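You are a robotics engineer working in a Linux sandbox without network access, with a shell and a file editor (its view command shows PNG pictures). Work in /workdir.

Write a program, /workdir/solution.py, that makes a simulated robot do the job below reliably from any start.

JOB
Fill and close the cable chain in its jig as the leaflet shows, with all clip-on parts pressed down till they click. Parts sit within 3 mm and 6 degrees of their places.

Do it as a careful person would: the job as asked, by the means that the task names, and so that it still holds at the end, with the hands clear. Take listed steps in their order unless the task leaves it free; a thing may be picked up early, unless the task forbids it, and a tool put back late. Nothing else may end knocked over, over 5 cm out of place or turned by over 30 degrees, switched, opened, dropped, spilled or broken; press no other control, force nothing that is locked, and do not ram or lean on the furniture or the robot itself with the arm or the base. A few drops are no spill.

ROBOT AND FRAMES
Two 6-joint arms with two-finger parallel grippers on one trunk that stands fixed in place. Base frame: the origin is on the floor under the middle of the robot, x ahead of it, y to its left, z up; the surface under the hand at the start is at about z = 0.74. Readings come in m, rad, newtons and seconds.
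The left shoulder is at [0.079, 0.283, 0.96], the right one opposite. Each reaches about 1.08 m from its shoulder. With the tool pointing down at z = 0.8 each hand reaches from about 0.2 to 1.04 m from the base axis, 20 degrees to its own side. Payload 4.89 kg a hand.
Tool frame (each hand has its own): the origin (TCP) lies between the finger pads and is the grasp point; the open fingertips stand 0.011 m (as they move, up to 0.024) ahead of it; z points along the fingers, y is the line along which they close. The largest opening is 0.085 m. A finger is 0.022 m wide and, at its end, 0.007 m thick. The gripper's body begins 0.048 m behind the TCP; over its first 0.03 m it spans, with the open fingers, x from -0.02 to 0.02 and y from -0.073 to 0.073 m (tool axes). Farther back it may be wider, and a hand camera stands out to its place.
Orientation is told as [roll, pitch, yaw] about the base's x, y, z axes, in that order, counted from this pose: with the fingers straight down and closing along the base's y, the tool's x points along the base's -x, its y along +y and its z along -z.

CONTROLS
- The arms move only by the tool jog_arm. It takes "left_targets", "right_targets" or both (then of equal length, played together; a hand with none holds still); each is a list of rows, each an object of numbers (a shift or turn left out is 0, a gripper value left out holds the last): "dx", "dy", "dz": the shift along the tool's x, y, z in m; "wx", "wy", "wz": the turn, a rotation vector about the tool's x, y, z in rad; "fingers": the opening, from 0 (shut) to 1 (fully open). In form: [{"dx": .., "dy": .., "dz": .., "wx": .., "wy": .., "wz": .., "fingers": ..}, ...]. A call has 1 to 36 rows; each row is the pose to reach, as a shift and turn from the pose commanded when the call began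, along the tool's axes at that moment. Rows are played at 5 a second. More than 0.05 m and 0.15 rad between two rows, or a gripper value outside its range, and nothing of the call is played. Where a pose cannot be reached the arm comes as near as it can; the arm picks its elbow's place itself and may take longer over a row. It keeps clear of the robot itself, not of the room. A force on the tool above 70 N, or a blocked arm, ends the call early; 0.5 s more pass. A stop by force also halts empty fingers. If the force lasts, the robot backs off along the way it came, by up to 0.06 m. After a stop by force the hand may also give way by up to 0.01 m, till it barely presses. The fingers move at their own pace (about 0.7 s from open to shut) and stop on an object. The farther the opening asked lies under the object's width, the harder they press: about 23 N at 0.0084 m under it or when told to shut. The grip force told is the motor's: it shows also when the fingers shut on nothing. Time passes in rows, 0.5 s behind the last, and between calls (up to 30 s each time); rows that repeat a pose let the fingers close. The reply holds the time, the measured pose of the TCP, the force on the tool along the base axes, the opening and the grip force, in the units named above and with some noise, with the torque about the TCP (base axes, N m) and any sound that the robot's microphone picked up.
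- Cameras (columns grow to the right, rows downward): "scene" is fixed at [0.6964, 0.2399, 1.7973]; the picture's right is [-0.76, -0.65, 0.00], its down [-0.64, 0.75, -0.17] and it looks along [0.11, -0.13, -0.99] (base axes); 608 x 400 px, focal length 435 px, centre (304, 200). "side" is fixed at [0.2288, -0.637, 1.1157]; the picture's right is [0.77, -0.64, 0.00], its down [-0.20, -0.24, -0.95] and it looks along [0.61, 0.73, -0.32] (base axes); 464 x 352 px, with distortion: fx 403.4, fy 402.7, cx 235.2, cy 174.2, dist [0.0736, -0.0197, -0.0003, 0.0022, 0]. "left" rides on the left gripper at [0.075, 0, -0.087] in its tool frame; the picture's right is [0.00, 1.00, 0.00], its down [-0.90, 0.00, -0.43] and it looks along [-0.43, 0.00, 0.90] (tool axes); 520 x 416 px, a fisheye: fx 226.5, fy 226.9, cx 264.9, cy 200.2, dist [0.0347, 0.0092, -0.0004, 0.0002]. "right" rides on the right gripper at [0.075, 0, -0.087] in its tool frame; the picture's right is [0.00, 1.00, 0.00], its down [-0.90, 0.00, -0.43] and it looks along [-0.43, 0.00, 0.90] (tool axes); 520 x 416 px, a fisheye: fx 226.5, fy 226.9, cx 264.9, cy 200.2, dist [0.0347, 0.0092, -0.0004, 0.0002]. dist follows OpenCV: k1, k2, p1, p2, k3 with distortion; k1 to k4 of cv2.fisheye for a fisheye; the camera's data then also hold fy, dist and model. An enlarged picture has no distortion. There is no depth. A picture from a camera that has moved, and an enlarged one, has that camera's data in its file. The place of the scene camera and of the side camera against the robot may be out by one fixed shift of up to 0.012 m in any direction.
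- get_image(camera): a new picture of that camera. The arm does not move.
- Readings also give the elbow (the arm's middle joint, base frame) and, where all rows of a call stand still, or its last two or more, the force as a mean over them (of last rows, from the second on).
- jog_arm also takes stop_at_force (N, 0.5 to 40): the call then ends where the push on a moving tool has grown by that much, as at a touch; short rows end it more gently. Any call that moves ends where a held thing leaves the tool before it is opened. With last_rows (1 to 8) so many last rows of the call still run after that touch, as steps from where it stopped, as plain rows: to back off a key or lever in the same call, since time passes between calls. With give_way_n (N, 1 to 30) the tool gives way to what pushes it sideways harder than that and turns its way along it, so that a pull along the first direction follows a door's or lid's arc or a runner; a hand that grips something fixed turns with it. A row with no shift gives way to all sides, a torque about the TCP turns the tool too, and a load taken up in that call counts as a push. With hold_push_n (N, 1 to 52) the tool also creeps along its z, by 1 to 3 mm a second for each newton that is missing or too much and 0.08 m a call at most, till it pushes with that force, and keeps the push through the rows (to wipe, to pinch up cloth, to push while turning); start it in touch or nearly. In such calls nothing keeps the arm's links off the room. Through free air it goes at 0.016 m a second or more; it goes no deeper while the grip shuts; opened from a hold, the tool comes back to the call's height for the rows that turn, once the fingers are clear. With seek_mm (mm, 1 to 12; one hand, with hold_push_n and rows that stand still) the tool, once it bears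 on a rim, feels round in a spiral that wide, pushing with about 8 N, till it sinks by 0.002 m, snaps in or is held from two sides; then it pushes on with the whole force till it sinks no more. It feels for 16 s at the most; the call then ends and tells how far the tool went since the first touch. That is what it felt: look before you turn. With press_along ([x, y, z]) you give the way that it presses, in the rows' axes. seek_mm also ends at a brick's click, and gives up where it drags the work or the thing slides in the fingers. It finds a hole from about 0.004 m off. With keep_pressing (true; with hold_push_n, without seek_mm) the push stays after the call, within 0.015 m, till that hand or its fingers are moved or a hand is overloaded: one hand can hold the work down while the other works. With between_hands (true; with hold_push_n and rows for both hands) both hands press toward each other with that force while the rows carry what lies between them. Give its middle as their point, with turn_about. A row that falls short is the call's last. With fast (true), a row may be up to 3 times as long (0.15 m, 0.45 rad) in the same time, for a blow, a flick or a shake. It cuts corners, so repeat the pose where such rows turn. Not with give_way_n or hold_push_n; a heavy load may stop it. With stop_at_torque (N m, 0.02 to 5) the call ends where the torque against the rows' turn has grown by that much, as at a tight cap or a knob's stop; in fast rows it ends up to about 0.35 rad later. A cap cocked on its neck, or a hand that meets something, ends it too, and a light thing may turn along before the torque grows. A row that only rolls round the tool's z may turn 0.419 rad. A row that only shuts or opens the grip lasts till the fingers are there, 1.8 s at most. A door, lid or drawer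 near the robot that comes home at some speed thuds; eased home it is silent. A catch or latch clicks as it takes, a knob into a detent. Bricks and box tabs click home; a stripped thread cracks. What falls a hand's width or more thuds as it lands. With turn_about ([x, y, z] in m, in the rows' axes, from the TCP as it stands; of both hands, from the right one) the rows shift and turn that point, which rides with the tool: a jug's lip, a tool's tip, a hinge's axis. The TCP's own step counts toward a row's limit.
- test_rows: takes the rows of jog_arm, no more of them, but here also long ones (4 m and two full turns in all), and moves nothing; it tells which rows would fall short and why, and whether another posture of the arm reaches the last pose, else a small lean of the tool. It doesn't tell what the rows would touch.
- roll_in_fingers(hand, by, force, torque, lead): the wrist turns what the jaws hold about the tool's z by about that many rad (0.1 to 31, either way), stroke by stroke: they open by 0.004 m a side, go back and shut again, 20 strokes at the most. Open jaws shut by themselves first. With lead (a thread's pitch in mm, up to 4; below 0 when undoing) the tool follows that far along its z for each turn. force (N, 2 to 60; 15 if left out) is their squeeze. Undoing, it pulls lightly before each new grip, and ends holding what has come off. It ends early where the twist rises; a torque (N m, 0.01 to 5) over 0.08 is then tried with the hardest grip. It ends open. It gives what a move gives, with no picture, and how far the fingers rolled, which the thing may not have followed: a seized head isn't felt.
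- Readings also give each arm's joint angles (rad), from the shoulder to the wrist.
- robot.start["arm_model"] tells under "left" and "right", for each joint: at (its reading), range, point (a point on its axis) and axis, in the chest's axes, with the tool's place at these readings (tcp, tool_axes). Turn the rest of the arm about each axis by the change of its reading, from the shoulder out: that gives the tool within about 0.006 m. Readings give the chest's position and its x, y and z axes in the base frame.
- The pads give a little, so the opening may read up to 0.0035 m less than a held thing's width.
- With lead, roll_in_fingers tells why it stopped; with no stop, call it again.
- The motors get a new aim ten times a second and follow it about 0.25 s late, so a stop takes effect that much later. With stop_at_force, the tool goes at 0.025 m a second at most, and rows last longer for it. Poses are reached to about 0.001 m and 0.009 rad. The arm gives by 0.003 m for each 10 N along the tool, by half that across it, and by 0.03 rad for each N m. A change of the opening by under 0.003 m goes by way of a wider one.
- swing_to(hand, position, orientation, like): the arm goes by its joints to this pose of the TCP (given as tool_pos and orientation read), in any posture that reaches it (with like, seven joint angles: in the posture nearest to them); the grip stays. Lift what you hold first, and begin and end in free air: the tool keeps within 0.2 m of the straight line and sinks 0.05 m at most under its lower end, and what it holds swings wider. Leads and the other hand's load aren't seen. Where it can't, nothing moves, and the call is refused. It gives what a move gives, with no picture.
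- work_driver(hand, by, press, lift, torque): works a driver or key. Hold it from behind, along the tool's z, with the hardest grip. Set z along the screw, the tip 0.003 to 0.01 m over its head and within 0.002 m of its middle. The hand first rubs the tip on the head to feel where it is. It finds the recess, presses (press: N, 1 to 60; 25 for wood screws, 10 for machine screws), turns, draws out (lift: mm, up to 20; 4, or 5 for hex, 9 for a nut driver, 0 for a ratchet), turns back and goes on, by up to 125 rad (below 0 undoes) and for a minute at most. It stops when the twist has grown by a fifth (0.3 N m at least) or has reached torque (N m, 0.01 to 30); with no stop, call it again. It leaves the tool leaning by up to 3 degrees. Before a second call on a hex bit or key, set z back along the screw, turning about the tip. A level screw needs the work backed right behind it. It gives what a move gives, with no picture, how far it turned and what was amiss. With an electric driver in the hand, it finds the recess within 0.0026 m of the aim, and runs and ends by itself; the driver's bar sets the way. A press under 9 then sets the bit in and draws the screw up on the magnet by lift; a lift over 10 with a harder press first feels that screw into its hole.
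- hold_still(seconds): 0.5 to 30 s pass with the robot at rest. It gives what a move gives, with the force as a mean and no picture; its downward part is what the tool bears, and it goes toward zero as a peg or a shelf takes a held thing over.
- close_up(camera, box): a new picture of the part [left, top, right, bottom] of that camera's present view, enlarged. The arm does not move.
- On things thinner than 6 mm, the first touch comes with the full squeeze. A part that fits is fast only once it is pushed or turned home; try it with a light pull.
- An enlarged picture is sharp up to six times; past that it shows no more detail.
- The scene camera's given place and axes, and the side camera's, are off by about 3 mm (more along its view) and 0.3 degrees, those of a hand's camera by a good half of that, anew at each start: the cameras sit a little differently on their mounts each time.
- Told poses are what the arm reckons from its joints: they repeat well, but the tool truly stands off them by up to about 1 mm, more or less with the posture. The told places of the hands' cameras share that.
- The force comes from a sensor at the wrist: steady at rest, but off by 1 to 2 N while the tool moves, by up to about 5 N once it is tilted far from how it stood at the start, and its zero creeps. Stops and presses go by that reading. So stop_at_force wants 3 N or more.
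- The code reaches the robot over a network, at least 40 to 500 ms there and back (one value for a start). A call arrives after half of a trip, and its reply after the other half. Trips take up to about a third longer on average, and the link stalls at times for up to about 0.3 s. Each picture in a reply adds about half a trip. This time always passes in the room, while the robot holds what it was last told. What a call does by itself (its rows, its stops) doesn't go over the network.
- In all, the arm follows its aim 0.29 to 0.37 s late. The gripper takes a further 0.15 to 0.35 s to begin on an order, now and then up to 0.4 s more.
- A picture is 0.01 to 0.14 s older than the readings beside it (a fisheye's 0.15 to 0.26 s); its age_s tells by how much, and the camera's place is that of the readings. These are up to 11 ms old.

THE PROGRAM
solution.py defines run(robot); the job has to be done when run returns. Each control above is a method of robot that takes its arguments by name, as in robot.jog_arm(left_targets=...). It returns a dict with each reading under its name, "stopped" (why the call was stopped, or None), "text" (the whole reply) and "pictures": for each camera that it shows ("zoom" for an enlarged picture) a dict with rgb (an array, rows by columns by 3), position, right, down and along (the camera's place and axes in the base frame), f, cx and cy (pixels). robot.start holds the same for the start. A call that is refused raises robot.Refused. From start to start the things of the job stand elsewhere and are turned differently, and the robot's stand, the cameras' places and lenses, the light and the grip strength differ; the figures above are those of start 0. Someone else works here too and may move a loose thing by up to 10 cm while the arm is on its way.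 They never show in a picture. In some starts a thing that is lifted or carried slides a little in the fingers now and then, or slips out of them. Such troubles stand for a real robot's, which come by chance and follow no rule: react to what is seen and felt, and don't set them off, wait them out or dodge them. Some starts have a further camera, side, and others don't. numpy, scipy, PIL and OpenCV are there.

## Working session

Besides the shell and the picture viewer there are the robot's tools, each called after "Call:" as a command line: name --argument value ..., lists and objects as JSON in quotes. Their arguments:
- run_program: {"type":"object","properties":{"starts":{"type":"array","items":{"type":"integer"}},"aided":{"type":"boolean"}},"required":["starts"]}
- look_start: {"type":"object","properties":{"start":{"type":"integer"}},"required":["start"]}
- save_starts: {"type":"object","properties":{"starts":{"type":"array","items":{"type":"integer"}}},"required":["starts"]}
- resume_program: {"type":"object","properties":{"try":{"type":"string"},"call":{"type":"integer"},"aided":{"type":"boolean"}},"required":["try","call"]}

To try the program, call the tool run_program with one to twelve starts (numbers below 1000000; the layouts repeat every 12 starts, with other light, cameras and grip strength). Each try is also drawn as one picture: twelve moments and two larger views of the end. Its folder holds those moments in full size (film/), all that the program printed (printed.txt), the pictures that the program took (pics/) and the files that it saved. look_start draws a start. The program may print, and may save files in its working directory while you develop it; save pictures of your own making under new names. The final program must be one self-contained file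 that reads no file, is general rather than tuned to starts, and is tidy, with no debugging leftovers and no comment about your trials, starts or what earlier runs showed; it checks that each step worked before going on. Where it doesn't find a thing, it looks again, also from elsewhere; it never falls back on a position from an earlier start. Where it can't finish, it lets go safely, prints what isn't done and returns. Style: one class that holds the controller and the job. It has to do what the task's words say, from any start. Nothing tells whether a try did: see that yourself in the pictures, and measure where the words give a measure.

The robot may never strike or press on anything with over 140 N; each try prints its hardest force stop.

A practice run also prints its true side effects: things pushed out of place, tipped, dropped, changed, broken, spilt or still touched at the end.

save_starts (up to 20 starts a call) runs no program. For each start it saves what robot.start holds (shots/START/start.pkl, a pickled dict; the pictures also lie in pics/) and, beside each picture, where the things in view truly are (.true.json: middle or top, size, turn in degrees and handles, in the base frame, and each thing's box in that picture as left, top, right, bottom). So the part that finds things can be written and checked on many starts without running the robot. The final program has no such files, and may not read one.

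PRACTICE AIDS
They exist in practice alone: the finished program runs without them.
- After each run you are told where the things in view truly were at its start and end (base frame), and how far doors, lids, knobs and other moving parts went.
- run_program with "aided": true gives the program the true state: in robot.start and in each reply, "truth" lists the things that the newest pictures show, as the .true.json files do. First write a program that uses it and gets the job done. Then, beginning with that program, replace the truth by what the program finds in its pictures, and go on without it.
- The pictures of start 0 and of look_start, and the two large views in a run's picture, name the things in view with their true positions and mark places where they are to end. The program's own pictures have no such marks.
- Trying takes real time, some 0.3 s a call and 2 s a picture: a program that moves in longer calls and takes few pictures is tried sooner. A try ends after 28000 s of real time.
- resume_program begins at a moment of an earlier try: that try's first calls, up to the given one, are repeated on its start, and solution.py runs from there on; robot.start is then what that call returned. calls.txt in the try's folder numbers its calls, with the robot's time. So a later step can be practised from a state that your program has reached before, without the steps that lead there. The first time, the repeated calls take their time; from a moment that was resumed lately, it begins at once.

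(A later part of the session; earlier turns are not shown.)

```bash
cd /workdir && wc -l src/*.py && cat src/f_job.py
```

```text
  205 src/a_geometry.py
  160 src/b_models.py
  407 src/c_vision.py
  218 src/d_arm.py
  604 src/f_job.py
 1594 total
# ---------------------------------------------------------------- the controller and the job

TAKE_PLAYS = (12, 7, 3.5)  # how much wider than a part the fingers open, the roomiest first
PUT_PLAYS = (5, 3.5)
ALIGNED = (8, 8, 8, 0.003, 0.003, 0.005)
LOCAL = (3, 3, 1.0, 0.004, 0.004, 0.008)
SEATED = (1.5, 1.5, 1.0, 0.01, 0.01, 0.02)
IN_HAND = (2.5, 0.4, 2.5, 0.015, 0.06, 0.015)
SEEK = [(0, 0), (0, 0.7), (0, -0.7), (1, 0), (-1, 0), (0, 1.5), (0, -1.5)]


class ChainFitter:
    """Drives both arms through the leaflet's steps. A step that goes wrong raises RuntimeError and is tried anew."""

    def __init__(self, robot):
        self.robot = robot
        self.readings = start = robot.start
        self.shoulders = {hand: 1000 * (np.array(start["arm_model"][hand]["point"][0]) @ np.array(start["chest axes"])
                                        + start["chest position"]) for hand in HANDS}
        self.mounts = {"scene": camera_pose(start["pictures"]["scene"]), **dict.fromkeys(HANDS, CAMERA)}
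        self.things = [Record(kind=kind, shape=SHAPES[kind], pose=None, loose=kind not in FIXTURES, checked=False,
                              trail=[], routes=[]) for kind in (*FIXTURES, *(kind for step in STEPS for kind, _ in step))]
        self.chain = self.things[0]
        self.held = dict.fromkeys(HANDS)
        self.clicked = False
        self.views = []

    # ---- what is known

    def tool(self, hand):
        turn = Rotation.from_euler("xyz", self.readings[hand + "_orientation"]).as_rotvec()
        return pose(1000 * np.array(self.readings[hand + "_tool_pos"]), turn) @ FINGERS_DOWN

    def carrier(self, camera):
        return self.tool(camera) if camera in HANDS else pose()

    def opening(self, hand):
        return 1000 * self.readings[hand + "_width"]

    def gripper(self, hand, with_camera=True):
        return thing(hand_shape(round(self.opening(hand)), with_camera), self.tool(hand))

    def others(self, *left_out):
        """The things whose places are known, without those named and those in a hand."""
        left_out += tuple(hold.part for hold in self.held.values() if hold)
        return [item for item in self.things if item.pose is not None and not any(item is out for out in left_out)]

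    def ceiling(self):
        """The level over which hands and parts travel."""
        tops = [highest(item) for item in self.others() if item.kind != "leaflet"]
        return max([TABLE + 52, *tops]) + 28

    def place(self, item, frame):
        """Note a thing's pose, and the poses that follow from it."""
        if item is self.chain:
            for fixed in self.things[:3]:
                fixed.pose = frame
        if item.kind == "tray" and item.pose is None:
            parts = [part for part in self.things if part.kind in ("separator", "comb")]
            for part, (_, spot) in zip(parts, TRAY_SPOTS):
                part.pose = frame @ spot if part.pose is None else part.pose
        item.pose = frame

    # ---- moving

    def jog(self, hand, rows, **options):
        """Play rows; tells whether they ran to their end."""
        self.readings = self.robot.jog_arm(**{hand + "_targets": rows}, **options)
        sounds = [text for text in self.readings["text"].splitlines() if text.startswith("heard")]
        self.clicked |= any("snap" in sound or "click" in sound for sound in sounds)
        hold = self.held[hand]
        if hold:
            part, before = hold.part, middle(hold.part)
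            part.pose = self.tool(hand) @ inv(hold.grip)
            if self.opening(hand) < 1.2 or "left the tool" in (self.readings["stopped"] or ""):
                self.held[hand] = None
                part.trail = list(np.linspace(middle(part), before, int(length(middle(part) - before) / 120 + 1.6)))
                part.pose = None
                raise RuntimeError(f"the {part.kind} slipped out of the fingers")
        return not self.readings["stopped"]

    def follow(self, hand, path, **options):
        start, path = self.tool(hand), path + path[-1:]
        for first in range(0, len(path), 36):
            steps = [inv(start) @ frame for frame in path[first:first + 36]]
            rows = [dict(zip(("dx", "dy", "dz", "wx", "wy", "wz"), np.r_[step[:3, 3] / 1000, turn_of(step)].tolist()))
                    for step in steps]
            if not self.jog(hand, rows, **options):
                return False
            start = start @ steps[-1]
        return True

    def creep(self, hand, force, *legs):
        """Go through the legs, each a goal and a step, till that force is felt; tells whether the way was free."""
        path = [self.tool(hand)]
        for goal, step in legs:
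            path += line(path[-1], goal, step)
        return self.follow(hand, path[1:], stop_at_force=force)

    def set_fingers(self, hand, opening):
        row = {"fingers": min(1.0, float(opening) / FULL_OPENING)}
        for _ in range(3):
            if self.jog(hand, [row, row]):
                return

    def travel(self, hand, goal):
        """Bring a hand to the goal or, where that lies among the things, straight above it."""
        if not self.held[OTHER[hand]] and not np.allclose(goal, self.parking(hand)):
            self.park(OTHER[hand])
        outline, hold = self.gripper(hand).shape.corners, self.held[hand]
        if hold:
            outline = np.vstack([outline, apply(inv(hold.grip), hold.part.shape.corners)])
        for _ in range(2):
            over = sweep(self.shoulders[hand], self.tool(hand), goal, outline, self.ceiling())
            if self.follow(hand, line(self.tool(hand), over[0], 20) + over):
                return
        raise RuntimeError(f"the {hand} arm was stopped on its way: {self.readings['stopped']}")

    def parking(self, hand):
        return pose((450, 550 * SIDE[hand], 1000)) @ FINGERS_DOWN

    def park(self, hand):
        if length(turn_of(inv(self.tool(hand)) @ self.parking(hand))) > 0.1 or length(
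                self.tool(hand)[:3, 3] - self.parking(hand)[:3, 3]) > 20:
            self.travel(hand, self.parking(hand))

    # ---- looking

    def view_of(self, camera, picture):
        hands = [self.gripper(hand, with_camera=False) for hand in HANDS]
        return make_view(camera, picture, self.carrier(camera) @ self.mounts[camera], hands)

    def look(self, camera, point, radius):
        """An enlarged view of what lies within the radius round a point."""
        lens = self.robot.start["pictures"][camera]
        size = np.array(lens["rgb"].shape[1::-1])
        local = apply(inv(self.carrier(camera) @ self.mounts[camera]), point)
        if lens.get("model") == "fisheye":
            centre = unit(local[:2]) * np.arctan2(length(local[:2]), local[2])
            half = np.full(2, np.arctan2(radius, length(local)))
        else:
            centre, half = local[:2] / local[2], radius / local[2] * size / size[1]
        centre = np.clip(lens["f"] * centre + (lens["cx"], lens["cy"]), 0, size)
        corners = np.clip([centre - lens["f"] * half, centre + lens["f"] * half], 0, size).round().astype(int)
        return self.view_of(camera, self.robot.close_up(camera=camera, box=corners.ravel().tolist())["pictures"]["zoom"])

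    def go_and_look(self, point, radius, earlier=(), item=None):
        """Take a hand's camera to where it sees the point well, from another side than the earlier views."""
        leans = grid(span(0.9, 0.15), span(0.9, 0.15), [0])
        tools = np.array([viewpoint(point, max(240, 1.7 * radius), lean) for lean in leans if length(lean) < 0.95])
        eyes = (tools @ CAMERA)[:, :3, 3]
        costs = np.array([0 if lowest(thing(hand_shape(FULL_OPENING), tool)) > self.ceiling() else 50.0 for tool in tools])
        for view in earlier:
            apart = unit(eyes - point) - unit(view.eye - point)
            if item and item.kind in CABLE_RADIUS:
                apart = apart @ item.pose[:3, :3] * (0.8, 1.6, 1.6)
            costs += 8 * ramp(length(apart), 0.62, 0)
        if item:
            marks = apply(item.pose, inner_points(item.shape, 40))
            marks = marks[length(marks - point) < radius]
            near = [other for other in self.others(item) if gap(item, [other], 60) < 60]
            costs += [3 * (1 - in_sight(marks, eye, near).mean()) for eye in eyes]
        costs = np.array([costs + 0.5 * posture(self.shoulders[hand], tools).strain
                          + length(tools[:, :3, 3] - self.tool(hand)[:3, 3]) / 600 for hand in HANDS])
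        if not np.isfinite(costs.min()):
            raise RuntimeError("no hand can look there")
        side, index = np.unravel_index(costs.argmin(), costs.shape)
        self.travel(HANDS[side], tools[index])
        return self.look(HANDS[side], point, radius)

    def two_views(self, point, radius, earlier=(), item=None):
        first = self.go_and_look(point, radius, earlier, item)
        return [first, self.go_and_look(point, radius, [first], item)]

    def overviews(self):
        """Wide views of the table: first the scene camera's, then ones from the hands."""
        for hand in HANDS:
            self.park(hand)
        yield "scene", self.view_of("scene", self.robot.get_image(camera="scene")["pictures"]["scene"])
        for y in (450, 150, -150, -450):
            view = self.go_and_look(np.array([830, y, TABLE]), 280)
            yield view.camera, view

    def survey(self, wanted, tumbled=False, false_spots=()):
        """Search the table for the wanted things; those not found stay without a pose."""
        table = grid(np.arange(590, 1110, 2.5), span(720, 2.5), [TABLE])
        for camera, wide in self.overviews():
            for item in sorted(wanted, key=lambda item: SEARCH_ORDER.index(item.kind)):
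                if item.pose is not None:
                    continue
                spots, known, best = table, self.others(), Record(quality=0.0)
                cables = [middle(other) for other in known if other.kind in CABLE_RADIUS]
                if item.kind == "cable rack" and cables:
                    spots = spots[length(spots - np.median(cables, axis=0)) < 40]
                for false_spot in false_spots:
                    spots = spots[length(spots - false_spot) > 35]
                for spot in likely_spots(item, wide, known, spots, tumbled):
                    view = self.look(camera, spot, item.shape.radius + 50)
                    best = max(best, match(item, [view], known, spot, 20, tumbled), key=lambda found: found.quality)
                    if best.quality > 0.75:
                        break
                if best.quality > 0.5:
                    self.place(item, best.pose)
            if all(item.pose is not None for item in wanted):
                return

    def find_chain(self):
        """Measure the chain from all round. Those views, and one of each hand's pads, also set the cameras right."""
        chain = self.chain
        self.survey([chain])
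        if chain.pose is None:
            raise RuntimeError("the chain is nowhere to be seen")
        views, sightings = [self.look("scene", middle(chain), 190)], []
        for hand in HANDS:
            self.set_fingers(hand, FULL_OPENING)
            pads = Record(kind="pads", shape=make_shape(pad_solids(self.opening(hand))), pose=self.tool(hand))
            view = self.look(hand, pads.pose[:3, 3], 61)
            view.hands = []
            starts = [pose(shift) @ pads.pose for shift in grid(*[(-3.6, -1.2, 1.2, 3.6)] * 3)]
            sightings.append((view, pads, best_of(refit(pads, [view], [], 2, ALIGNED, frame=start) for start in starts)))
            for lean, yaw in ((-0.35 * Y, -1.4), ((0.5, -0.3, 0), -0.4), ((-0.5, -0.3, 0), 0.4), (-0.35 * Y, 1.4)):
                tool = viewpoint(middle(chain), 270, lean, yaw)
                if np.isfinite(posture(self.shoulders[hand], tool).strain):
                    self.travel(hand, tool)
                    views.append(self.look(hand, middle(chain), 175))
        for view in views:
            rough = match(chain, [view], [], middle(chain), 24, False).pose
            rough = max(variants("chain", rough), key=lambda frame: frame[:3, 0] @ chain.pose[:3, 0])
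            seen = refit(chain, [view], [], 6, ALIGNED, frame=rough)
            sightings.append((view, chain, refit(chain, [view], [], 2, FREE, frame=seen.pose)))
        sightings = [sighting for sighting in sightings if sighting[2].quality > 0.55]
        if len(sightings) < 5:
            raise RuntimeError("the chain does not look as the leaflet shows it")
        moves = reconcile(sightings, chain)
        self.mounts = {camera: mount @ moves[camera] for camera, mount in self.mounts.items()}
        self.place(chain, min(variants("chain", chain.pose @ moves["chain"]), key=lambda frame: frame[1, 0]))

    def inspect(self, part, earlier=()):
        """Measure a part near its noted place, and its neighbours, from two sides. Returns what was found."""
        centre = middle(part)
        if part.kind in CABLE_RADIUS:
            self.views = [view for end in (-0.9, 0.9)
                          for view in self.two_views(apply(part.pose, end * CABLE_HALF * X), 100, (), part)]
            return match_cable(part, self.views, self.others(part))
        views = self.views = self.two_views(centre, 100, earlier, part)
        for other in self.others(part):
            in_view = length(middle(other) - centre) < 85 or other.shape.radius > 100
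            if not other.checked and other.kind in SEARCH_ORDER[1:] and in_view and gap(part, [other], 55) < 55:
                if other.loose and other.shape.radius < 100:
                    found = match(other, views, self.others(other, part), middle(other), 10, False)
                else:
                    found = refit(other, views, self.others(other), 5, FLAT)
                if found.quality > 0.55:
                    other.pose, other.checked = found.pose, other.loose
        return match(part, views, self.others(part), centre, 20, True)

    def guesses(self, part):
        """Poses in which a lost part may lie: along the way that it went, then all over the table."""
        for spot in part.trail if part.kind not in CABLE_RADIUS else ():
            part.pose, spot = None, np.r_[spot[:2], TABLE + 15]
            views = self.views = self.two_views(spot, part.shape.radius + 105)
            found = match(part, views, self.others(), spot, 105, True)
            if found.quality > 0.45:
                yield found.pose
        false_spots = []
        for _ in range(3):
            part.pose = None
            self.survey([part], True, false_spots)
            if part.pose is None:
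                return
            false_spots.append(middle(part))
            yield part.pose

    def locate(self, part):
        """Find a part exactly, also if it is no longer where it was."""
< truncated lines 283-341 >
...iew], part.kind, part.shape, middle(seen), known),
                            grid(span(14, 0.7), [0], span(14, 0.7)) @ axes.T, np.outer(span(0.5, 0.05), axes[:, 1]))
            slid = refit(part, [view], known, 3, IN_HAND, axes, frame)
            if slid.quality > max(0.55, seen.quality + 0.1):
                seen, hold.planned = slid, inv(slid.pose) @ tool
        if seen.quality > min(hold.quality, 0.6):
            part.pose, hold.grip, hold.quality = seen.pose, inv(seen.pose) @ tool, seen.quality
        return view

    def hand_over(self, part, plan):
        giver, taker = plan.take.hand, plan.put.hand
        self.travel(giver, plan.meeting @ plan.take.grip)
        self.check_hold(giver)
        self.set_fingers(taker, plan.put.width + 8)
        self.travel(taker, part.pose @ plan.put.grip @ pose(-90 * Z))
        self.creep(taker, 8, (part.pose @ plan.put.grip @ pose(-32 * Z), 5))
        views = [self.look(hand, middle(part), part.shape.radius + 20) for hand in HANDS]
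        part.pose = refit(part, views, [], 4, FREE).pose
        self.held[giver].grip = inv(part.pose) @ self.tool(giver)
        tool = part.pose @ plan.put.grip
        try:
            if not self.creep(taker, 6, (tool @ pose(-28 * Z), 1.5), (tool, 3)):
                raise RuntimeError(f"the second hand did not get at the {part.kind}")
            self.close_on(part, plan.put)
            self.release(giver, plan.take.width + 8)
        finally:
            for hand in (taker, giver):
                if not self.held[hand]:
                    self.follow(hand, line(self.tool(hand), self.tool(hand) @ pose(-90 * Z), 8))
        self.park(giver)

    def set_down(self, part, way):
        hand = way.hand
        self.travel(hand, way.tool)
        self.check_hold(hand)
        tool = way.pose @ self.held[hand].grip
        self.creep(hand, 3.5, (raised(tool, 40), 5), (raised(tool, 5), 5), (raised(tool, -3), 0.8))
        self.release(hand, self.opening(hand) + 10)
        self.withdraw(hand)

    def insert(self, part, way, seat):
        """Lower a held part into its seat and press it home; where it meets a rim, try a little aside."""
        hand, hold = way.hand, self.held[way.hand]
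        goal = self.chain.pose @ seat
        bodies = [thing(part.shape, goal), thing(hand_shape(way.opening), goal @ hold.grip)]
        hover = clear_height(bodies, self.others(), 0.8) + 8
        self.travel(hand, way.tool)
        self.check_hold(hand)
        self.creep(hand, 5, (raised(goal, hover + 2) @ hold.grip, 5))
        self.clicked = False
        for aside in SEEK:
            for _ in range(3):
                view = self.check_hold(hand)
                chain = refit(self.chain, [view], [part, *self.others(self.chain)], 3, LOCAL)
                goal = (chain if chain.quality > 0.35 else self.chain).pose @ pose((*aside, 0)) @ seat
                error = apply(goal, part.shape.corners) - apply(part.pose, part.shape.corners)
                if length(error[:, :2]).max() < 1.5:
                    break
                self.creep(hand, 5, (raised(goal, hover) @ hold.grip, 1.5))
            tool = goal @ hold.grip
            if part.kind in CABLE_RADIUS:
                free = clear_height([thing(hand_shape(way.opening), tool)], self.others(), 1.0)
                self.creep(hand, 4, (raised(tool, hover - 3), 1), (raised(tool, free), 2))
                if part.pose[2, 3] < goal[2, 3] + free + 3:
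                    return
            else:
                self.creep(hand, 5, (raised(tool, hover - 3), 1), (raised(tool, -8), 1.3))
                if not self.clicked and self.tool(hand)[2, 3] < tool[2, 3] + 3.5:
                    self.creep(hand, 12, (raised(self.tool(hand), -12), 1))
                if self.clicked or self.tool(hand)[2, 3] < tool[2, 3] + 2.0:
                    return
            self.creep(hand, 20, (raised(tool, hover + 2), 4))
        raise RuntimeError(f"the {part.kind} does not go into its seat")

    def poke(self, part, tools, direction, depth, force):
        """With shut fingers in the easiest of those poses, push that deep in the direction, up to the force."""
        obstacles, best = self.others(), Record(cost=np.inf)
        for hand in HANDS:
            for tool, strain in zip(tools, posture(self.shoulders[hand], np.array(tools)).strain):
                strain += length(tool[:3, 3] - self.tool(hand)[:3, 3]) / 600
                if strain < best.cost:
                    room = min(gap(thing(hand_shape(0), pose(-5 * direction) @ tool), obstacles, 4),
                               gap(thing(hand_shape(0), tool), self.others(part), 4))
                    if room > 1 and strain - 0.3 * room + 1.2 < best.cost:
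                        best = Record(cost=strain - 0.3 * room + 1.2, hand=hand, tool=tool)
        if best.cost == np.inf:
            raise RuntimeError(f"no fingertip gets at the {part.kind}")
        before = pose(-5 * direction) @ best.tool
        self.travel(best.hand, before)
        self.set_fingers(best.hand, 0)
        if self.creep(best.hand, 5, (before, 5)):
            self.creep(best.hand, force, (pose(depth * direction) @ best.tool, 1))
            self.creep(best.hand, 25, (pose(-3 * direction) @ self.tool(best.hand), 2))
        self.withdraw(best.hand)

    def press_home(self, part):
        point, tip = apply(part.pose, PRESS_POINTS[part.kind]), tip_lead(0)
        tools = [pose(point) @ turned(turn_of(self.chain.pose)) @ turned(yaw * Z) @ FINGERS_DOWN @ turned(lean * Y)
                 @ pose((11 * np.sign(lean), 0, -tip)) for yaw in np.arange(12) * PI / 6 for lean in span(0.75, 0.15)]
        self.clicked = False
        self.poke(part, tools, -Z, 16, 14)
        part.clicked, part.pressed = self.clicked, True

    def push_along(self, cable, seat):
        """Push the end of a cable that sticks out till the cable lies evenly in the chain."""
        off = (inv(self.chain.pose) @ cable.pose)[:3, 3]
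        way = np.sign(off[0])
        point = (way * (CABLE_HALF + 11) + off[0], off[1], seat[2, 3] - 2)
        tools = [self.chain.pose @ pose(point, lean * X) @ turned(yaw * Z) @ FINGERS_DOWN @ pose(-tip_lead(0) * Z)
                 for yaw in (0, PI) for lean in span(0.6, 0.1)]
        self.poke(cable, tools, -way * self.chain.pose[:3, 0], abs(off[0]), 6)

    def let_go(self):
        """Put whatever is still held on a free spot of the table."""
        for hand, hold in self.held.items():
            if hold and self.creep(hand, 15, (raised(self.tool(hand), 45), 5)):
                frames = self.on_free_spot(hold.part, [levelled(hold.part.kind, hold.part)], span(3, 0.3))
                strains = posture(self.shoulders[hand], np.array(frames) @ hold.grip).strain
                frame = frames[np.argmin(strains + abs(span(3, 0.3)))]
                self.set_down(hold.part, Record(hand=hand, pose=frame, tool=frame @ hold.grip))
            elif hold:
                self.release(hand, self.opening(hand) + 4)

    # ---- planning

    def free_spot(self, part):
        """A clear place on the table in front of the jig, where both hands reach."""
        spots = apply(self.chain.pose, grid(span(400, 20), (-120, -140, -160, -180, -200), [-PLATE]))
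        points = np.vstack([apply(item.pose, item.shape.points[::5]) for item in self.others(part)])
        reach = CABLE_HALF * (part.kind in CABLE_RADIUS)
        room = np.array([length(np.maximum(abs(points - spot)[:, :2] - (0, reach), 0)).min() for spot in spots])
        return spots[np.argmax(np.minimum(room, part.shape.radius - reach + 30) - 0.06 * abs(spots[:, 1]))]

    def on_free_spot(self, part, frames, yaws):
        spot = self.free_spot(part)
        return [pose(spot, yaw * Z) @ resting(part.shape, frame) for frame in frames for yaw in yaws]

    def routes(self, part, seats):
        """Where a part may go next and how, each with its toll: to a seat, or to a spot from where that is easier."""
        spot, chain, cable = self.free_spot(part), self.chain.pose, part.kind in CABLE_RADIUS
        passing = partial(plan_handover, self.shoulders, spot, self.ceiling())
        seated = [chain @ seat for seat in seats]
        upright = self.on_free_spot(part, [chain @ SEAT_OF[part.kind]], [0] if cable else span(0.8, 0.4))
        if cable:  # the fingers fit only into the middle lane; the outer cables are let go just above theirs
            above = [raised(frame, lift) for frame in seated for lift in (39, 46)]
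            return {"lay": (0, plan_carry, [chain @ seat for seat in seats if not seat[1, 3]]),
                    "seat": (3, plan_carry, above), "stand": (12, plan_carry, upright)}
        lying = [chain @ turned(side) for side in sides(part.kind)[2:] if part.pose[2, 2] < -0.7]
        return {"seat": (0, plan_carry, seated), "pass to seat": (5, passing, seated),
                "stand": (5, plan_carry, upright), "pass": (7, passing, upright),
                "tip over": (9, plan_carry, self.on_free_spot(part, lying, np.arange(4) * PI / 2)),
                "fetch": (9, plan_carry, self.on_free_spot(part, [part.pose], span(1.2, 0.6)))}

    def choose(self, part, seats):
        """The cheapest next move for a part. A route that it has gone before counts as dearer."""
        best, routes = Record(cost=np.inf), self.routes(part, seats)
        for name, (toll, planner, frames) in routes.items():
            toll += 2 * part.routes.count(name)
            if frames and toll < best.cost:
                place = partial(site, self.shoulders, part.kind, rough_grips(part) if name == "fetch" else grips(part.kind))
                to_seat = name in ("lay", "seat", "pass to seat")
                plan = planner(place([part.pose], self.others(part), TAKE_PLAYS),
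                               place(frames, self.others(part), PUT_PLAYS if to_seat else TAKE_PLAYS))
                if plan and plan.cost + toll < best.cost:
                    best = Record(**{**vars(plan), "cost": plan.cost + toll, "route": name, "to_seat": to_seat})
        if best.cost == np.inf:
            raise RuntimeError(f"no hand can get a hold of the {part.kind}")
        return best

    def pick_up(self, part, plan):
        part.routes.append(plan.route)
        part.clicked = part.pressed = False
        self.take(part, plan.take)
        if plan.meeting is not None:
            self.hand_over(part, plan)

    def clear_away(self, part):
        self.locate(part)
        plan = self.choose(part, [])
        self.pick_up(part, plan)
        self.set_down(part, plan.put)

    # ---- the job

    def misfit(self, part, seat):
        """How far a part lies off a seat: the shift of its middle along the chain's axes, and the angle."""
        frame = inv(self.chain.pose) @ part.pose
        angle = min(length(turn_of(inv(seat) @ variant)) for variant in variants(part.kind, frame))
        return apply(frame, part.shape.middle) - apply(seat, part.shape.middle), angle

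    def measure(self, part, views):
        """Note where a part that is in the chain lies against it. Tells whether the views show both well."""
        chain = refit(self.chain, views, self.others(self.chain), 3, LOCAL)
        seen = refit(part, views, self.others(part), 2.5, FREE if len(views) > 1 else SEATED)
        if min(chain.quality, seen.quality) < 0.45:
            return False
        part.pose = self.chain.pose @ inv(chain.pose) @ seen.pose
        return True

    def nearest_seat(self, part, seats):
        return int(np.argmin([length(self.misfit(part, seat)[0]) for seat in seats]))

    def advance(self, part, seats):
        """Look at a part and do the next thing that it needs. Tells whether it is home."""
        self.locate(part)
        if min(length(self.misfit(part, seat)[0][1:]) for seat in seats) < 10:
            self.measure(part, self.views)
        seat = seats[self.nearest_seat(part, seats)]
        shift, angle = self.misfit(part, seat)
        if part.kind in CABLE_RADIUS:
            if length(shift[1:]) < 4 and angle < 0.07:
                return abs(shift[0]) < 1.3 or self.push_along(part, seat)
        elif (part.clicked and length(shift) < 10) or (part.pressed and length(shift) < 2.5 and angle < 0.09):
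            return True
        elif length(shift[:2]) < 2.5 and shift[2] < 8 and angle < 0.2 and not part.pressed:
            return self.press_home(part)
        plan = self.choose(part, seats)
        if plan.to_seat:
            seat = inv(self.chain.pose) @ plan.put.pose
            seat[2, 3] = seats[0][2, 3]
        for other in self.others(part):
            if other.loose and gap(other, [thing(part.shape, self.chain.pose @ seat)], 12) < (3 if plan.to_seat else 12):
                return self.clear_away(other)
        self.pick_up(part, plan)
        if not plan.to_seat:
            return self.set_down(part, plan.put)
        hand = plan.put.hand
        self.insert(part, plan.put, seat)
        self.release(hand, plan.put.opening)
        self.withdraw(hand)
        part.pose, part.clicked, part.pressed = self.chain.pose @ seat, self.clicked, True
        if part.kind in CABLE_RADIUS or not self.measure(part, [self.look(hand, middle(part), 100)]):
            return False
        shift, angle = self.misfit(part, seat)
        return length(shift) < 2 and angle < 0.07

    def fit_one(self, kind, seats):
        """Bring one part of that kind home, and return the number of the seat it took."""
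        parts = [item for item in self.things if item.kind == kind and item.loose]
        part = max(parts, key=lambda item: -1 if item.pose is None else abs(middle(item)[1]))
        part.clicked = part.pressed = False
        for _ in range(12):
            try:
                self.let_go()
                if self.advance(part, seats):
                    number, part.loose = self.nearest_seat(part, seats), False
                    part.pose = part.pose if kind in CABLE_RADIUS else self.chain.pose @ seats[number]
                    return number
            except (RuntimeError, self.robot.Refused) as trouble:
                print(f"Trying again: {trouble}.")
        raise RuntimeError(f"the {kind} could not be fitted")

    def run(self):
        steps = [list(step) for step in STEPS]
        try:
            self.find_chain()
            self.survey([item for item in self.things if item.pose is None])
            for step in steps:
                while step:
                    kind = step[0][0]
                    del step[self.fit_one(kind, [seat for other, seat in step if other == kind])]
            print("The chain is filled and closed.")
        except (RuntimeError, self.robot.Refused) as trouble:
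            print(f"Stopped: {trouble}. Not fitted: {', '.join(kind for step in steps for kind, _ in step)}.")
        for finish in (self.let_go, *(partial(self.park, hand) for hand in HANDS)):
            with suppress(RuntimeError, self.robot.Refused):
                finish()


def run(robot):
    ChainFitter(robot).run()
```

```bash
cd /workdir && cat src/d_arm.py
```

```text
# ---------------------------------------------------------------- the arms

WRIST_TO_TCP, WRIST_LINK, WRIST_OFFSET, ARM_LENGTH = 242.0, 100.0, 134.0, 817.0


def posture(shoulder, tools):
    """How the arm stands for each tool pose: its wrist's roll, and its strain, which is infinite out of reach."""
    side, pointing = np.sign(shoulder[1]), tools[..., :3, 2]
    wrist = tools[..., :3, 3] - WRIST_TO_TCP * pointing
    out = wrist - shoulder
    heading = np.arctan2(out[..., 1], out[..., 0])
    heading = heading + side * np.arcsin(WRIST_OFFSET / np.maximum(length(out[..., :2]), WRIST_OFFSET))
    lateral = np.stack([-np.sin(heading), np.cos(heading), 0 * heading], -1)
    normal = np.cross(pointing, lateral)
    hinge = unit(normal)
    knuckle = wrist - WRIST_LINK * hinge + side * WRIST_OFFSET * lateral
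    spare = ARM_LENGTH - length(knuckle - shoulder)
    roll = np.arctan2((hinge * tools[..., :3, 1]).sum(-1), -(hinge * tools[..., :3, 0]).sum(-1))
    possible = ((spare > 8) & (spare < 520) & (abs(roll) < 2.9) & (length(normal) > 0.4)
                & (np.cross(hinge, lateral)[..., 2] > -0.2) & (hinge[..., 2] > -0.85)
                & (np.minimum(wrist[..., 2], knuckle[..., 2]) > TABLE + 125))
    steepness = tools[..., 2, :3] @ unit(CAMERA[:3, 3])
    strain = ramp(spare, 40, 0) ** 2 + 0.04 * roll ** 2 + 4 * (1 + pointing[..., 2]) + ramp(steepness, 0.65, 0.1)
    return Record(roll=roll, wrist=wrist, strain=np.where(possible, strain, np.inf))


def viewpoint(point, distance, lean, yaw=0.0):
    """The tool pose whose camera sees the point past the fingertips."""
    return pose(point, lean) @ turned(yaw * Z) @ FINGERS_DOWN @ pose(-distance * Z, 0.1 * Y) @ pose(-CAMERA[:3, 3])


def line(start, end, step=45.0):
    """Poses from start to end, close enough to be rows."""
    shift, turn = end[:3, 3] - start[:3, 3], turn_of(inv(start) @ end)
    count = int(max(length(shift) / step, length(turn) / 0.12)) + 1
    return [pose(share * shift) @ start @ turned(share * turn) for share in np.arange(1, count + 1) / count]


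def sweep(shoulder, start, end, outline, ceiling):
    """Rows from above start to above end that unwind the wrist and keep the outline's points over the ceiling."""
    ends = posture(shoulder, np.array([start, end]))
    first, last = (np.r_[turn_between(-Z, frame[:3, 2]), wrist[:2], frame[2, 3], roll]
                   for frame, wrist, roll in zip((start, end), ends.wrist, ends.roll))
    path, effort = [], [0.0]
    for values in np.linspace(first, last, 300):
        frame = pose(values[3:6], values[:3]) @ FINGERS_DOWN
        frame[:2, 3] += WRIST_TO_TCP * frame[:2, 2]
        frame = frame @ turned((values[6] - posture(shoulder, frame).roll) * Z)
        path.append(raised(frame, max(0, ceiling - apply(frame, outline)[:, 2].min())))
    for a, b in zip(path, path[1:]):
        effort.append(effort[-1] + max(length(b[:3, 3] - a[:3, 3]) / 38, length(turn_of(inv(a) @ b)) / 0.11))
    marks = np.linspace(0, effort[-1], int(effort[-1]) + 2)[:-1]
    return [path[index] for index in np.searchsorted(effort, marks)] + path[-1:]


# ---------------------------------------------------------------- ways to grip


def variants(kind, frame):
    """The poses in which a part looks the same as in this one."""
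    frames = [frame]
    if kind in CABLE_RADIUS:
        frames = [frame @ turned((np.arctan2(-frame[2, 1], frame[2, 2]) + roll) * X) for roll in span(1.0, 0.08)]
    return frames if kind in ONE_WAY else frames + [frame @ turned(PI * Z) for frame in frames]


def contact_patch(shape, axis, mid, width):
    """Points, one for each square millimetre, midway between the faces that the pads bear on."""
    ranges = [centre + span(size / 2, 1.0) for centre, size in zip(shape.middle + 0.01, shape.high - shape.low)]
    ranges[axis] = [mid]
    points, across = grid(*ranges), (width / 2 - 0.2) * np.eye(3)[axis]
    return points[(depth_outside(shape, points + across) < 0) & (depth_outside(shape, points - across) < 0)]


def collect(shape, found, give):
    """Grips as columns: the tool's pose in the part's frame, the width and depth held, and how poor the hold is.

    `give` tells by how much the fingers may close beyond that width.
    """
    poses, widths, depths, costs = (np.array(column) for column in zip(*found))

    @lru_cache(None)
    def fits_round(index, play):
        return gap(thing(hand_shape(widths[index] + play), poses[index]), [thing(shape, pose())], 2) > 1.5

    return Record(poses=poses, widths=widths, depths=depths, costs=costs - costs.min(), give=give, fits_round=fits_round)


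@lru_cache(None)
def grips(kind):
    """All the ways to hold a part with the pads flat on its faces."""
    shape, found = SHAPES[kind], []
    for axis, mid, width in GRIP_FACES[kind]:
        patch, closing = contact_patch(shape, axis, mid, width), np.eye(3)[axis]
        for angle in span(0.8, PI / 12) if kind in CABLE_RADIUS else np.arange(24) * PI / 12:
            ahead = apply(turned(angle * closing), X if axis == 2 else -Z)
            axes = np.c_[np.cross(closing, ahead), closing, ahead]
            xs, _, zs = (patch @ axes).T
            for x in (xs.min() + xs.max()) / 2 + span(np.ptp(xs) / 2 + 2, max(4, np.ptp(xs) / 24)):
                under = abs(xs - x) < 10.5
                for depth in (2.5, 4, 6, 8, 10.5, 13, 16, 20) if under.any() else ():
                    tip = zs[under].min() + depth
                    touched = patch[under & (zs < tip - 1.4)]
                    if len(touched) >= 6:
                        frame = pose(axes @ (x, mid, tip - tip_lead(width)))
                        frame[:3, :3] = axes
                        lever = length((touched.mean(0) - PRESS_POINTS.get(kind, 0))[:2])
                        cost = 40 / len(touched) + 0.02 * lever + 0.015 * depth + ramp(depth, 6, 0)
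                        found += [(frame @ turned(roll * Z), width, depth, cost) for roll in (0, PI)]
    return collect(shape, found, 3)


def rough_grips(part):
    """Ways to pinch a part askew as it lies, good enough to bring it out of a tight or distant place."""
    found = []
    for yaw, pitch, roll in product(np.arange(24) * PI / 12, span(0.8, 0.26), span(0.25, 0.25)):
        frame = inv(part.pose) @ pose(middle(part), yaw * Z) @ FINGERS_DOWN @ turned((roll, pitch, 0))
        points = apply(inv(frame), part.shape.points)
        for x in span(min(np.ptp(points[:, 0]) / 2 - 3, 36), max(4, part.shape.radius / 5)):
            _, ys, zs = points[abs(points[:, 0] - x) < 12].T
            top = max(zs[ys < ys.min() + 2].min(), zs[ys > ys.max() - 2].min())
            width = np.ceil(np.ptp(ys))
            for depth in (2.5, 4, 7) if width < 55 else ():
                cost = 0.06 * width + 0.06 * abs(x) + 5 * abs(roll) + 3 * ramp(depth, 7, 0)
                found.append((frame @ pose((x, ys.min() + width / 2, top + depth - tip_lead(width))), width, depth, cost))
    return collect(part.shape, found, FULL_OPENING) if found else grips(part.kind)


def site(shoulders, kind, holds, frames, obstacles, plays):
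    """What it takes to hold a part in one of these poses.

    `bounds` has the least cost for each hand and grip; `way` works one out, with the room the fingers need.
    """
    frames = np.array([variant for frame in frames for variant in variants(kind, frame)])
    tools = frames[:, None] @ holds.poses
    height = tools[..., 2, 3] - TABLE
    for width in set(holds.widths):
        chosen = holds.widths == width
        height[:, chosen] += (tools[:, chosen, 2, :3] @ hand_shape(width + plays[0]).corners.T).min(2)
    floor = np.where(height > 0.3, ramp(height, 4, 0) ** 2, np.inf)
    strains = {hand: posture(shoulders[hand], tools).strain + floor for hand in HANDS}

    @lru_cache(None)
    def way(hand, index):
        best, width, costs = Record(cost=np.inf), holds.widths[index], strains[hand][:, index]
        for variant in np.argsort(costs)[:6]:
            if costs[variant] >= best.cost or not holds.fits_round(index, plays[0]):
                break
            tool = tools[variant, index]
            shut = gap(thing(hand_shape(width), tool), obstacles, 4)
            for play in plays if shut > 0.5 else ():
                cost = costs[variant] + 0.08 * (plays[0] - play)
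                if cost < best.cost and holds.fits_round(index, play):
                    room = gap(thing(hand_shape(width + play), tool), obstacles, shut)
                    cost += 1.5 * ramp(room, 4, 0) ** 2
                    if room > 0.5 and cost < best.cost:
                        best = Record(cost=cost, hand=hand, tool=tool, pose=frames[variant], grip=holds.poses[index],
                                      width=width, opening=width + play, depth=holds.depths[index], give=holds.give,
                                      hold=holds.costs[index])
        return best

    return Record(bounds={hand: strains[hand].min(0) for hand in HANDS}, way=way, holds=holds)


def plan_carry(here, there):
    """The best grip that both takes a part up here and puts it down there, or None."""
    bounds = np.array([here.holds.costs + here.bounds[hand] + 1.5 * there.bounds[hand] for hand in HANDS])
    best, patience = Record(cost=np.inf), 200
    for side, index in zip(*np.unravel_index(np.argsort(bounds, axis=None), bounds.shape)):
        if bounds[side, index] >= best.cost or patience == 0:
            break
        put = there.way(HANDS[side], index)
        take = here.way(HANDS[side], index) if put.cost < np.inf else put
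        cost = here.holds.costs[index] + take.cost + 1.5 * put.cost
        if cost < best.cost:
            best = Record(cost=cost, take=take, put=put, meeting=None)
        patience -= best.cost < np.inf
    return best if best.cost < np.inf else None


def some_ways(place, hand, count=120):
    """A varied choice of the ways in which the hand can hold the part there."""
    bounds = place.bounds[hand] + place.holds.costs
    order = np.argsort(bounds + np.random.default_rng(0).uniform(0, 3, len(bounds)))[:np.isfinite(bounds).sum()]
    return list(islice((way for way in map(partial(place.way, hand), order) if way.cost < np.inf), count))


def plan_handover(shoulders, spot, ceiling, here, there):
    """The best pair of grips, and a pose over the spot in which the part passes from one to the other, or None."""
    meetings = np.array([pose((*spot[:2], ceiling + height), turn) for height in (30, 70, 110)
                         for turn in Rotation.random(700, random_state=0).as_rotvec()])
    pairs = [(take, put) for hand in HANDS for take, put in product(some_ways(here, hand), some_ways(there, OTHER[hand]))]

    def guess(pair):
        tips, cosine = [apply(way.grip, 15 * Z) for way in pair], pair[0].grip[:3, 2] @ pair[1].grip[:3, 2]
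        crowding = ramp(length(tips[0] - tips[1]), 45, 10) + ramp(cosine, 0, 0.7) + 3 * ramp(cosine, -0.45, -0.7)
        return sum(way.cost + way.hold for way in pair) + 4 * crowding

    best = Record(cost=np.inf)
    for take, put in sorted(pairs, key=guess)[:400]:
        giver, taker = ([thing(hand_shape(way.width + play), way.grip @ pose(-back * Z))
                         for play, back in ((0, 0), (8, 0), (8, 15), (8, 35))] for way in (take, put))
        room = min(gap(giver[0], taker, 12), gap(taker[0], giver, 12))
        if room > 2.5:
            strain, apart = 0, 0
            for way in (take, put):
                tools = meetings @ way.grip
                arm = posture(shoulders[way.hand], tools)
                low = (tools[:, 2, :3] @ hand_shape(way.opening).corners.T).min(1) + tools[:, 2, 3]
                strain = strain + np.where(low > ceiling, arm.strain, np.inf)
                apart = apart + SIDE[way.hand] * arm.wrist[:, 1]
            strain = np.where(apart > 260, 0.3 * strain + (meetings[:, 2, 3] - ceiling - apart) / 400, np.inf)
            cost = take.cost + take.hold + put.cost + put.hold + 3 * ramp(room, 12, 0) ** 2 + strain.min()
            if cost < best.cost:
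                best = Record(cost=cost, take=take, put=put, meeting=meetings[strain.argmin()])
    return best if best.cost < np.inf else None
```

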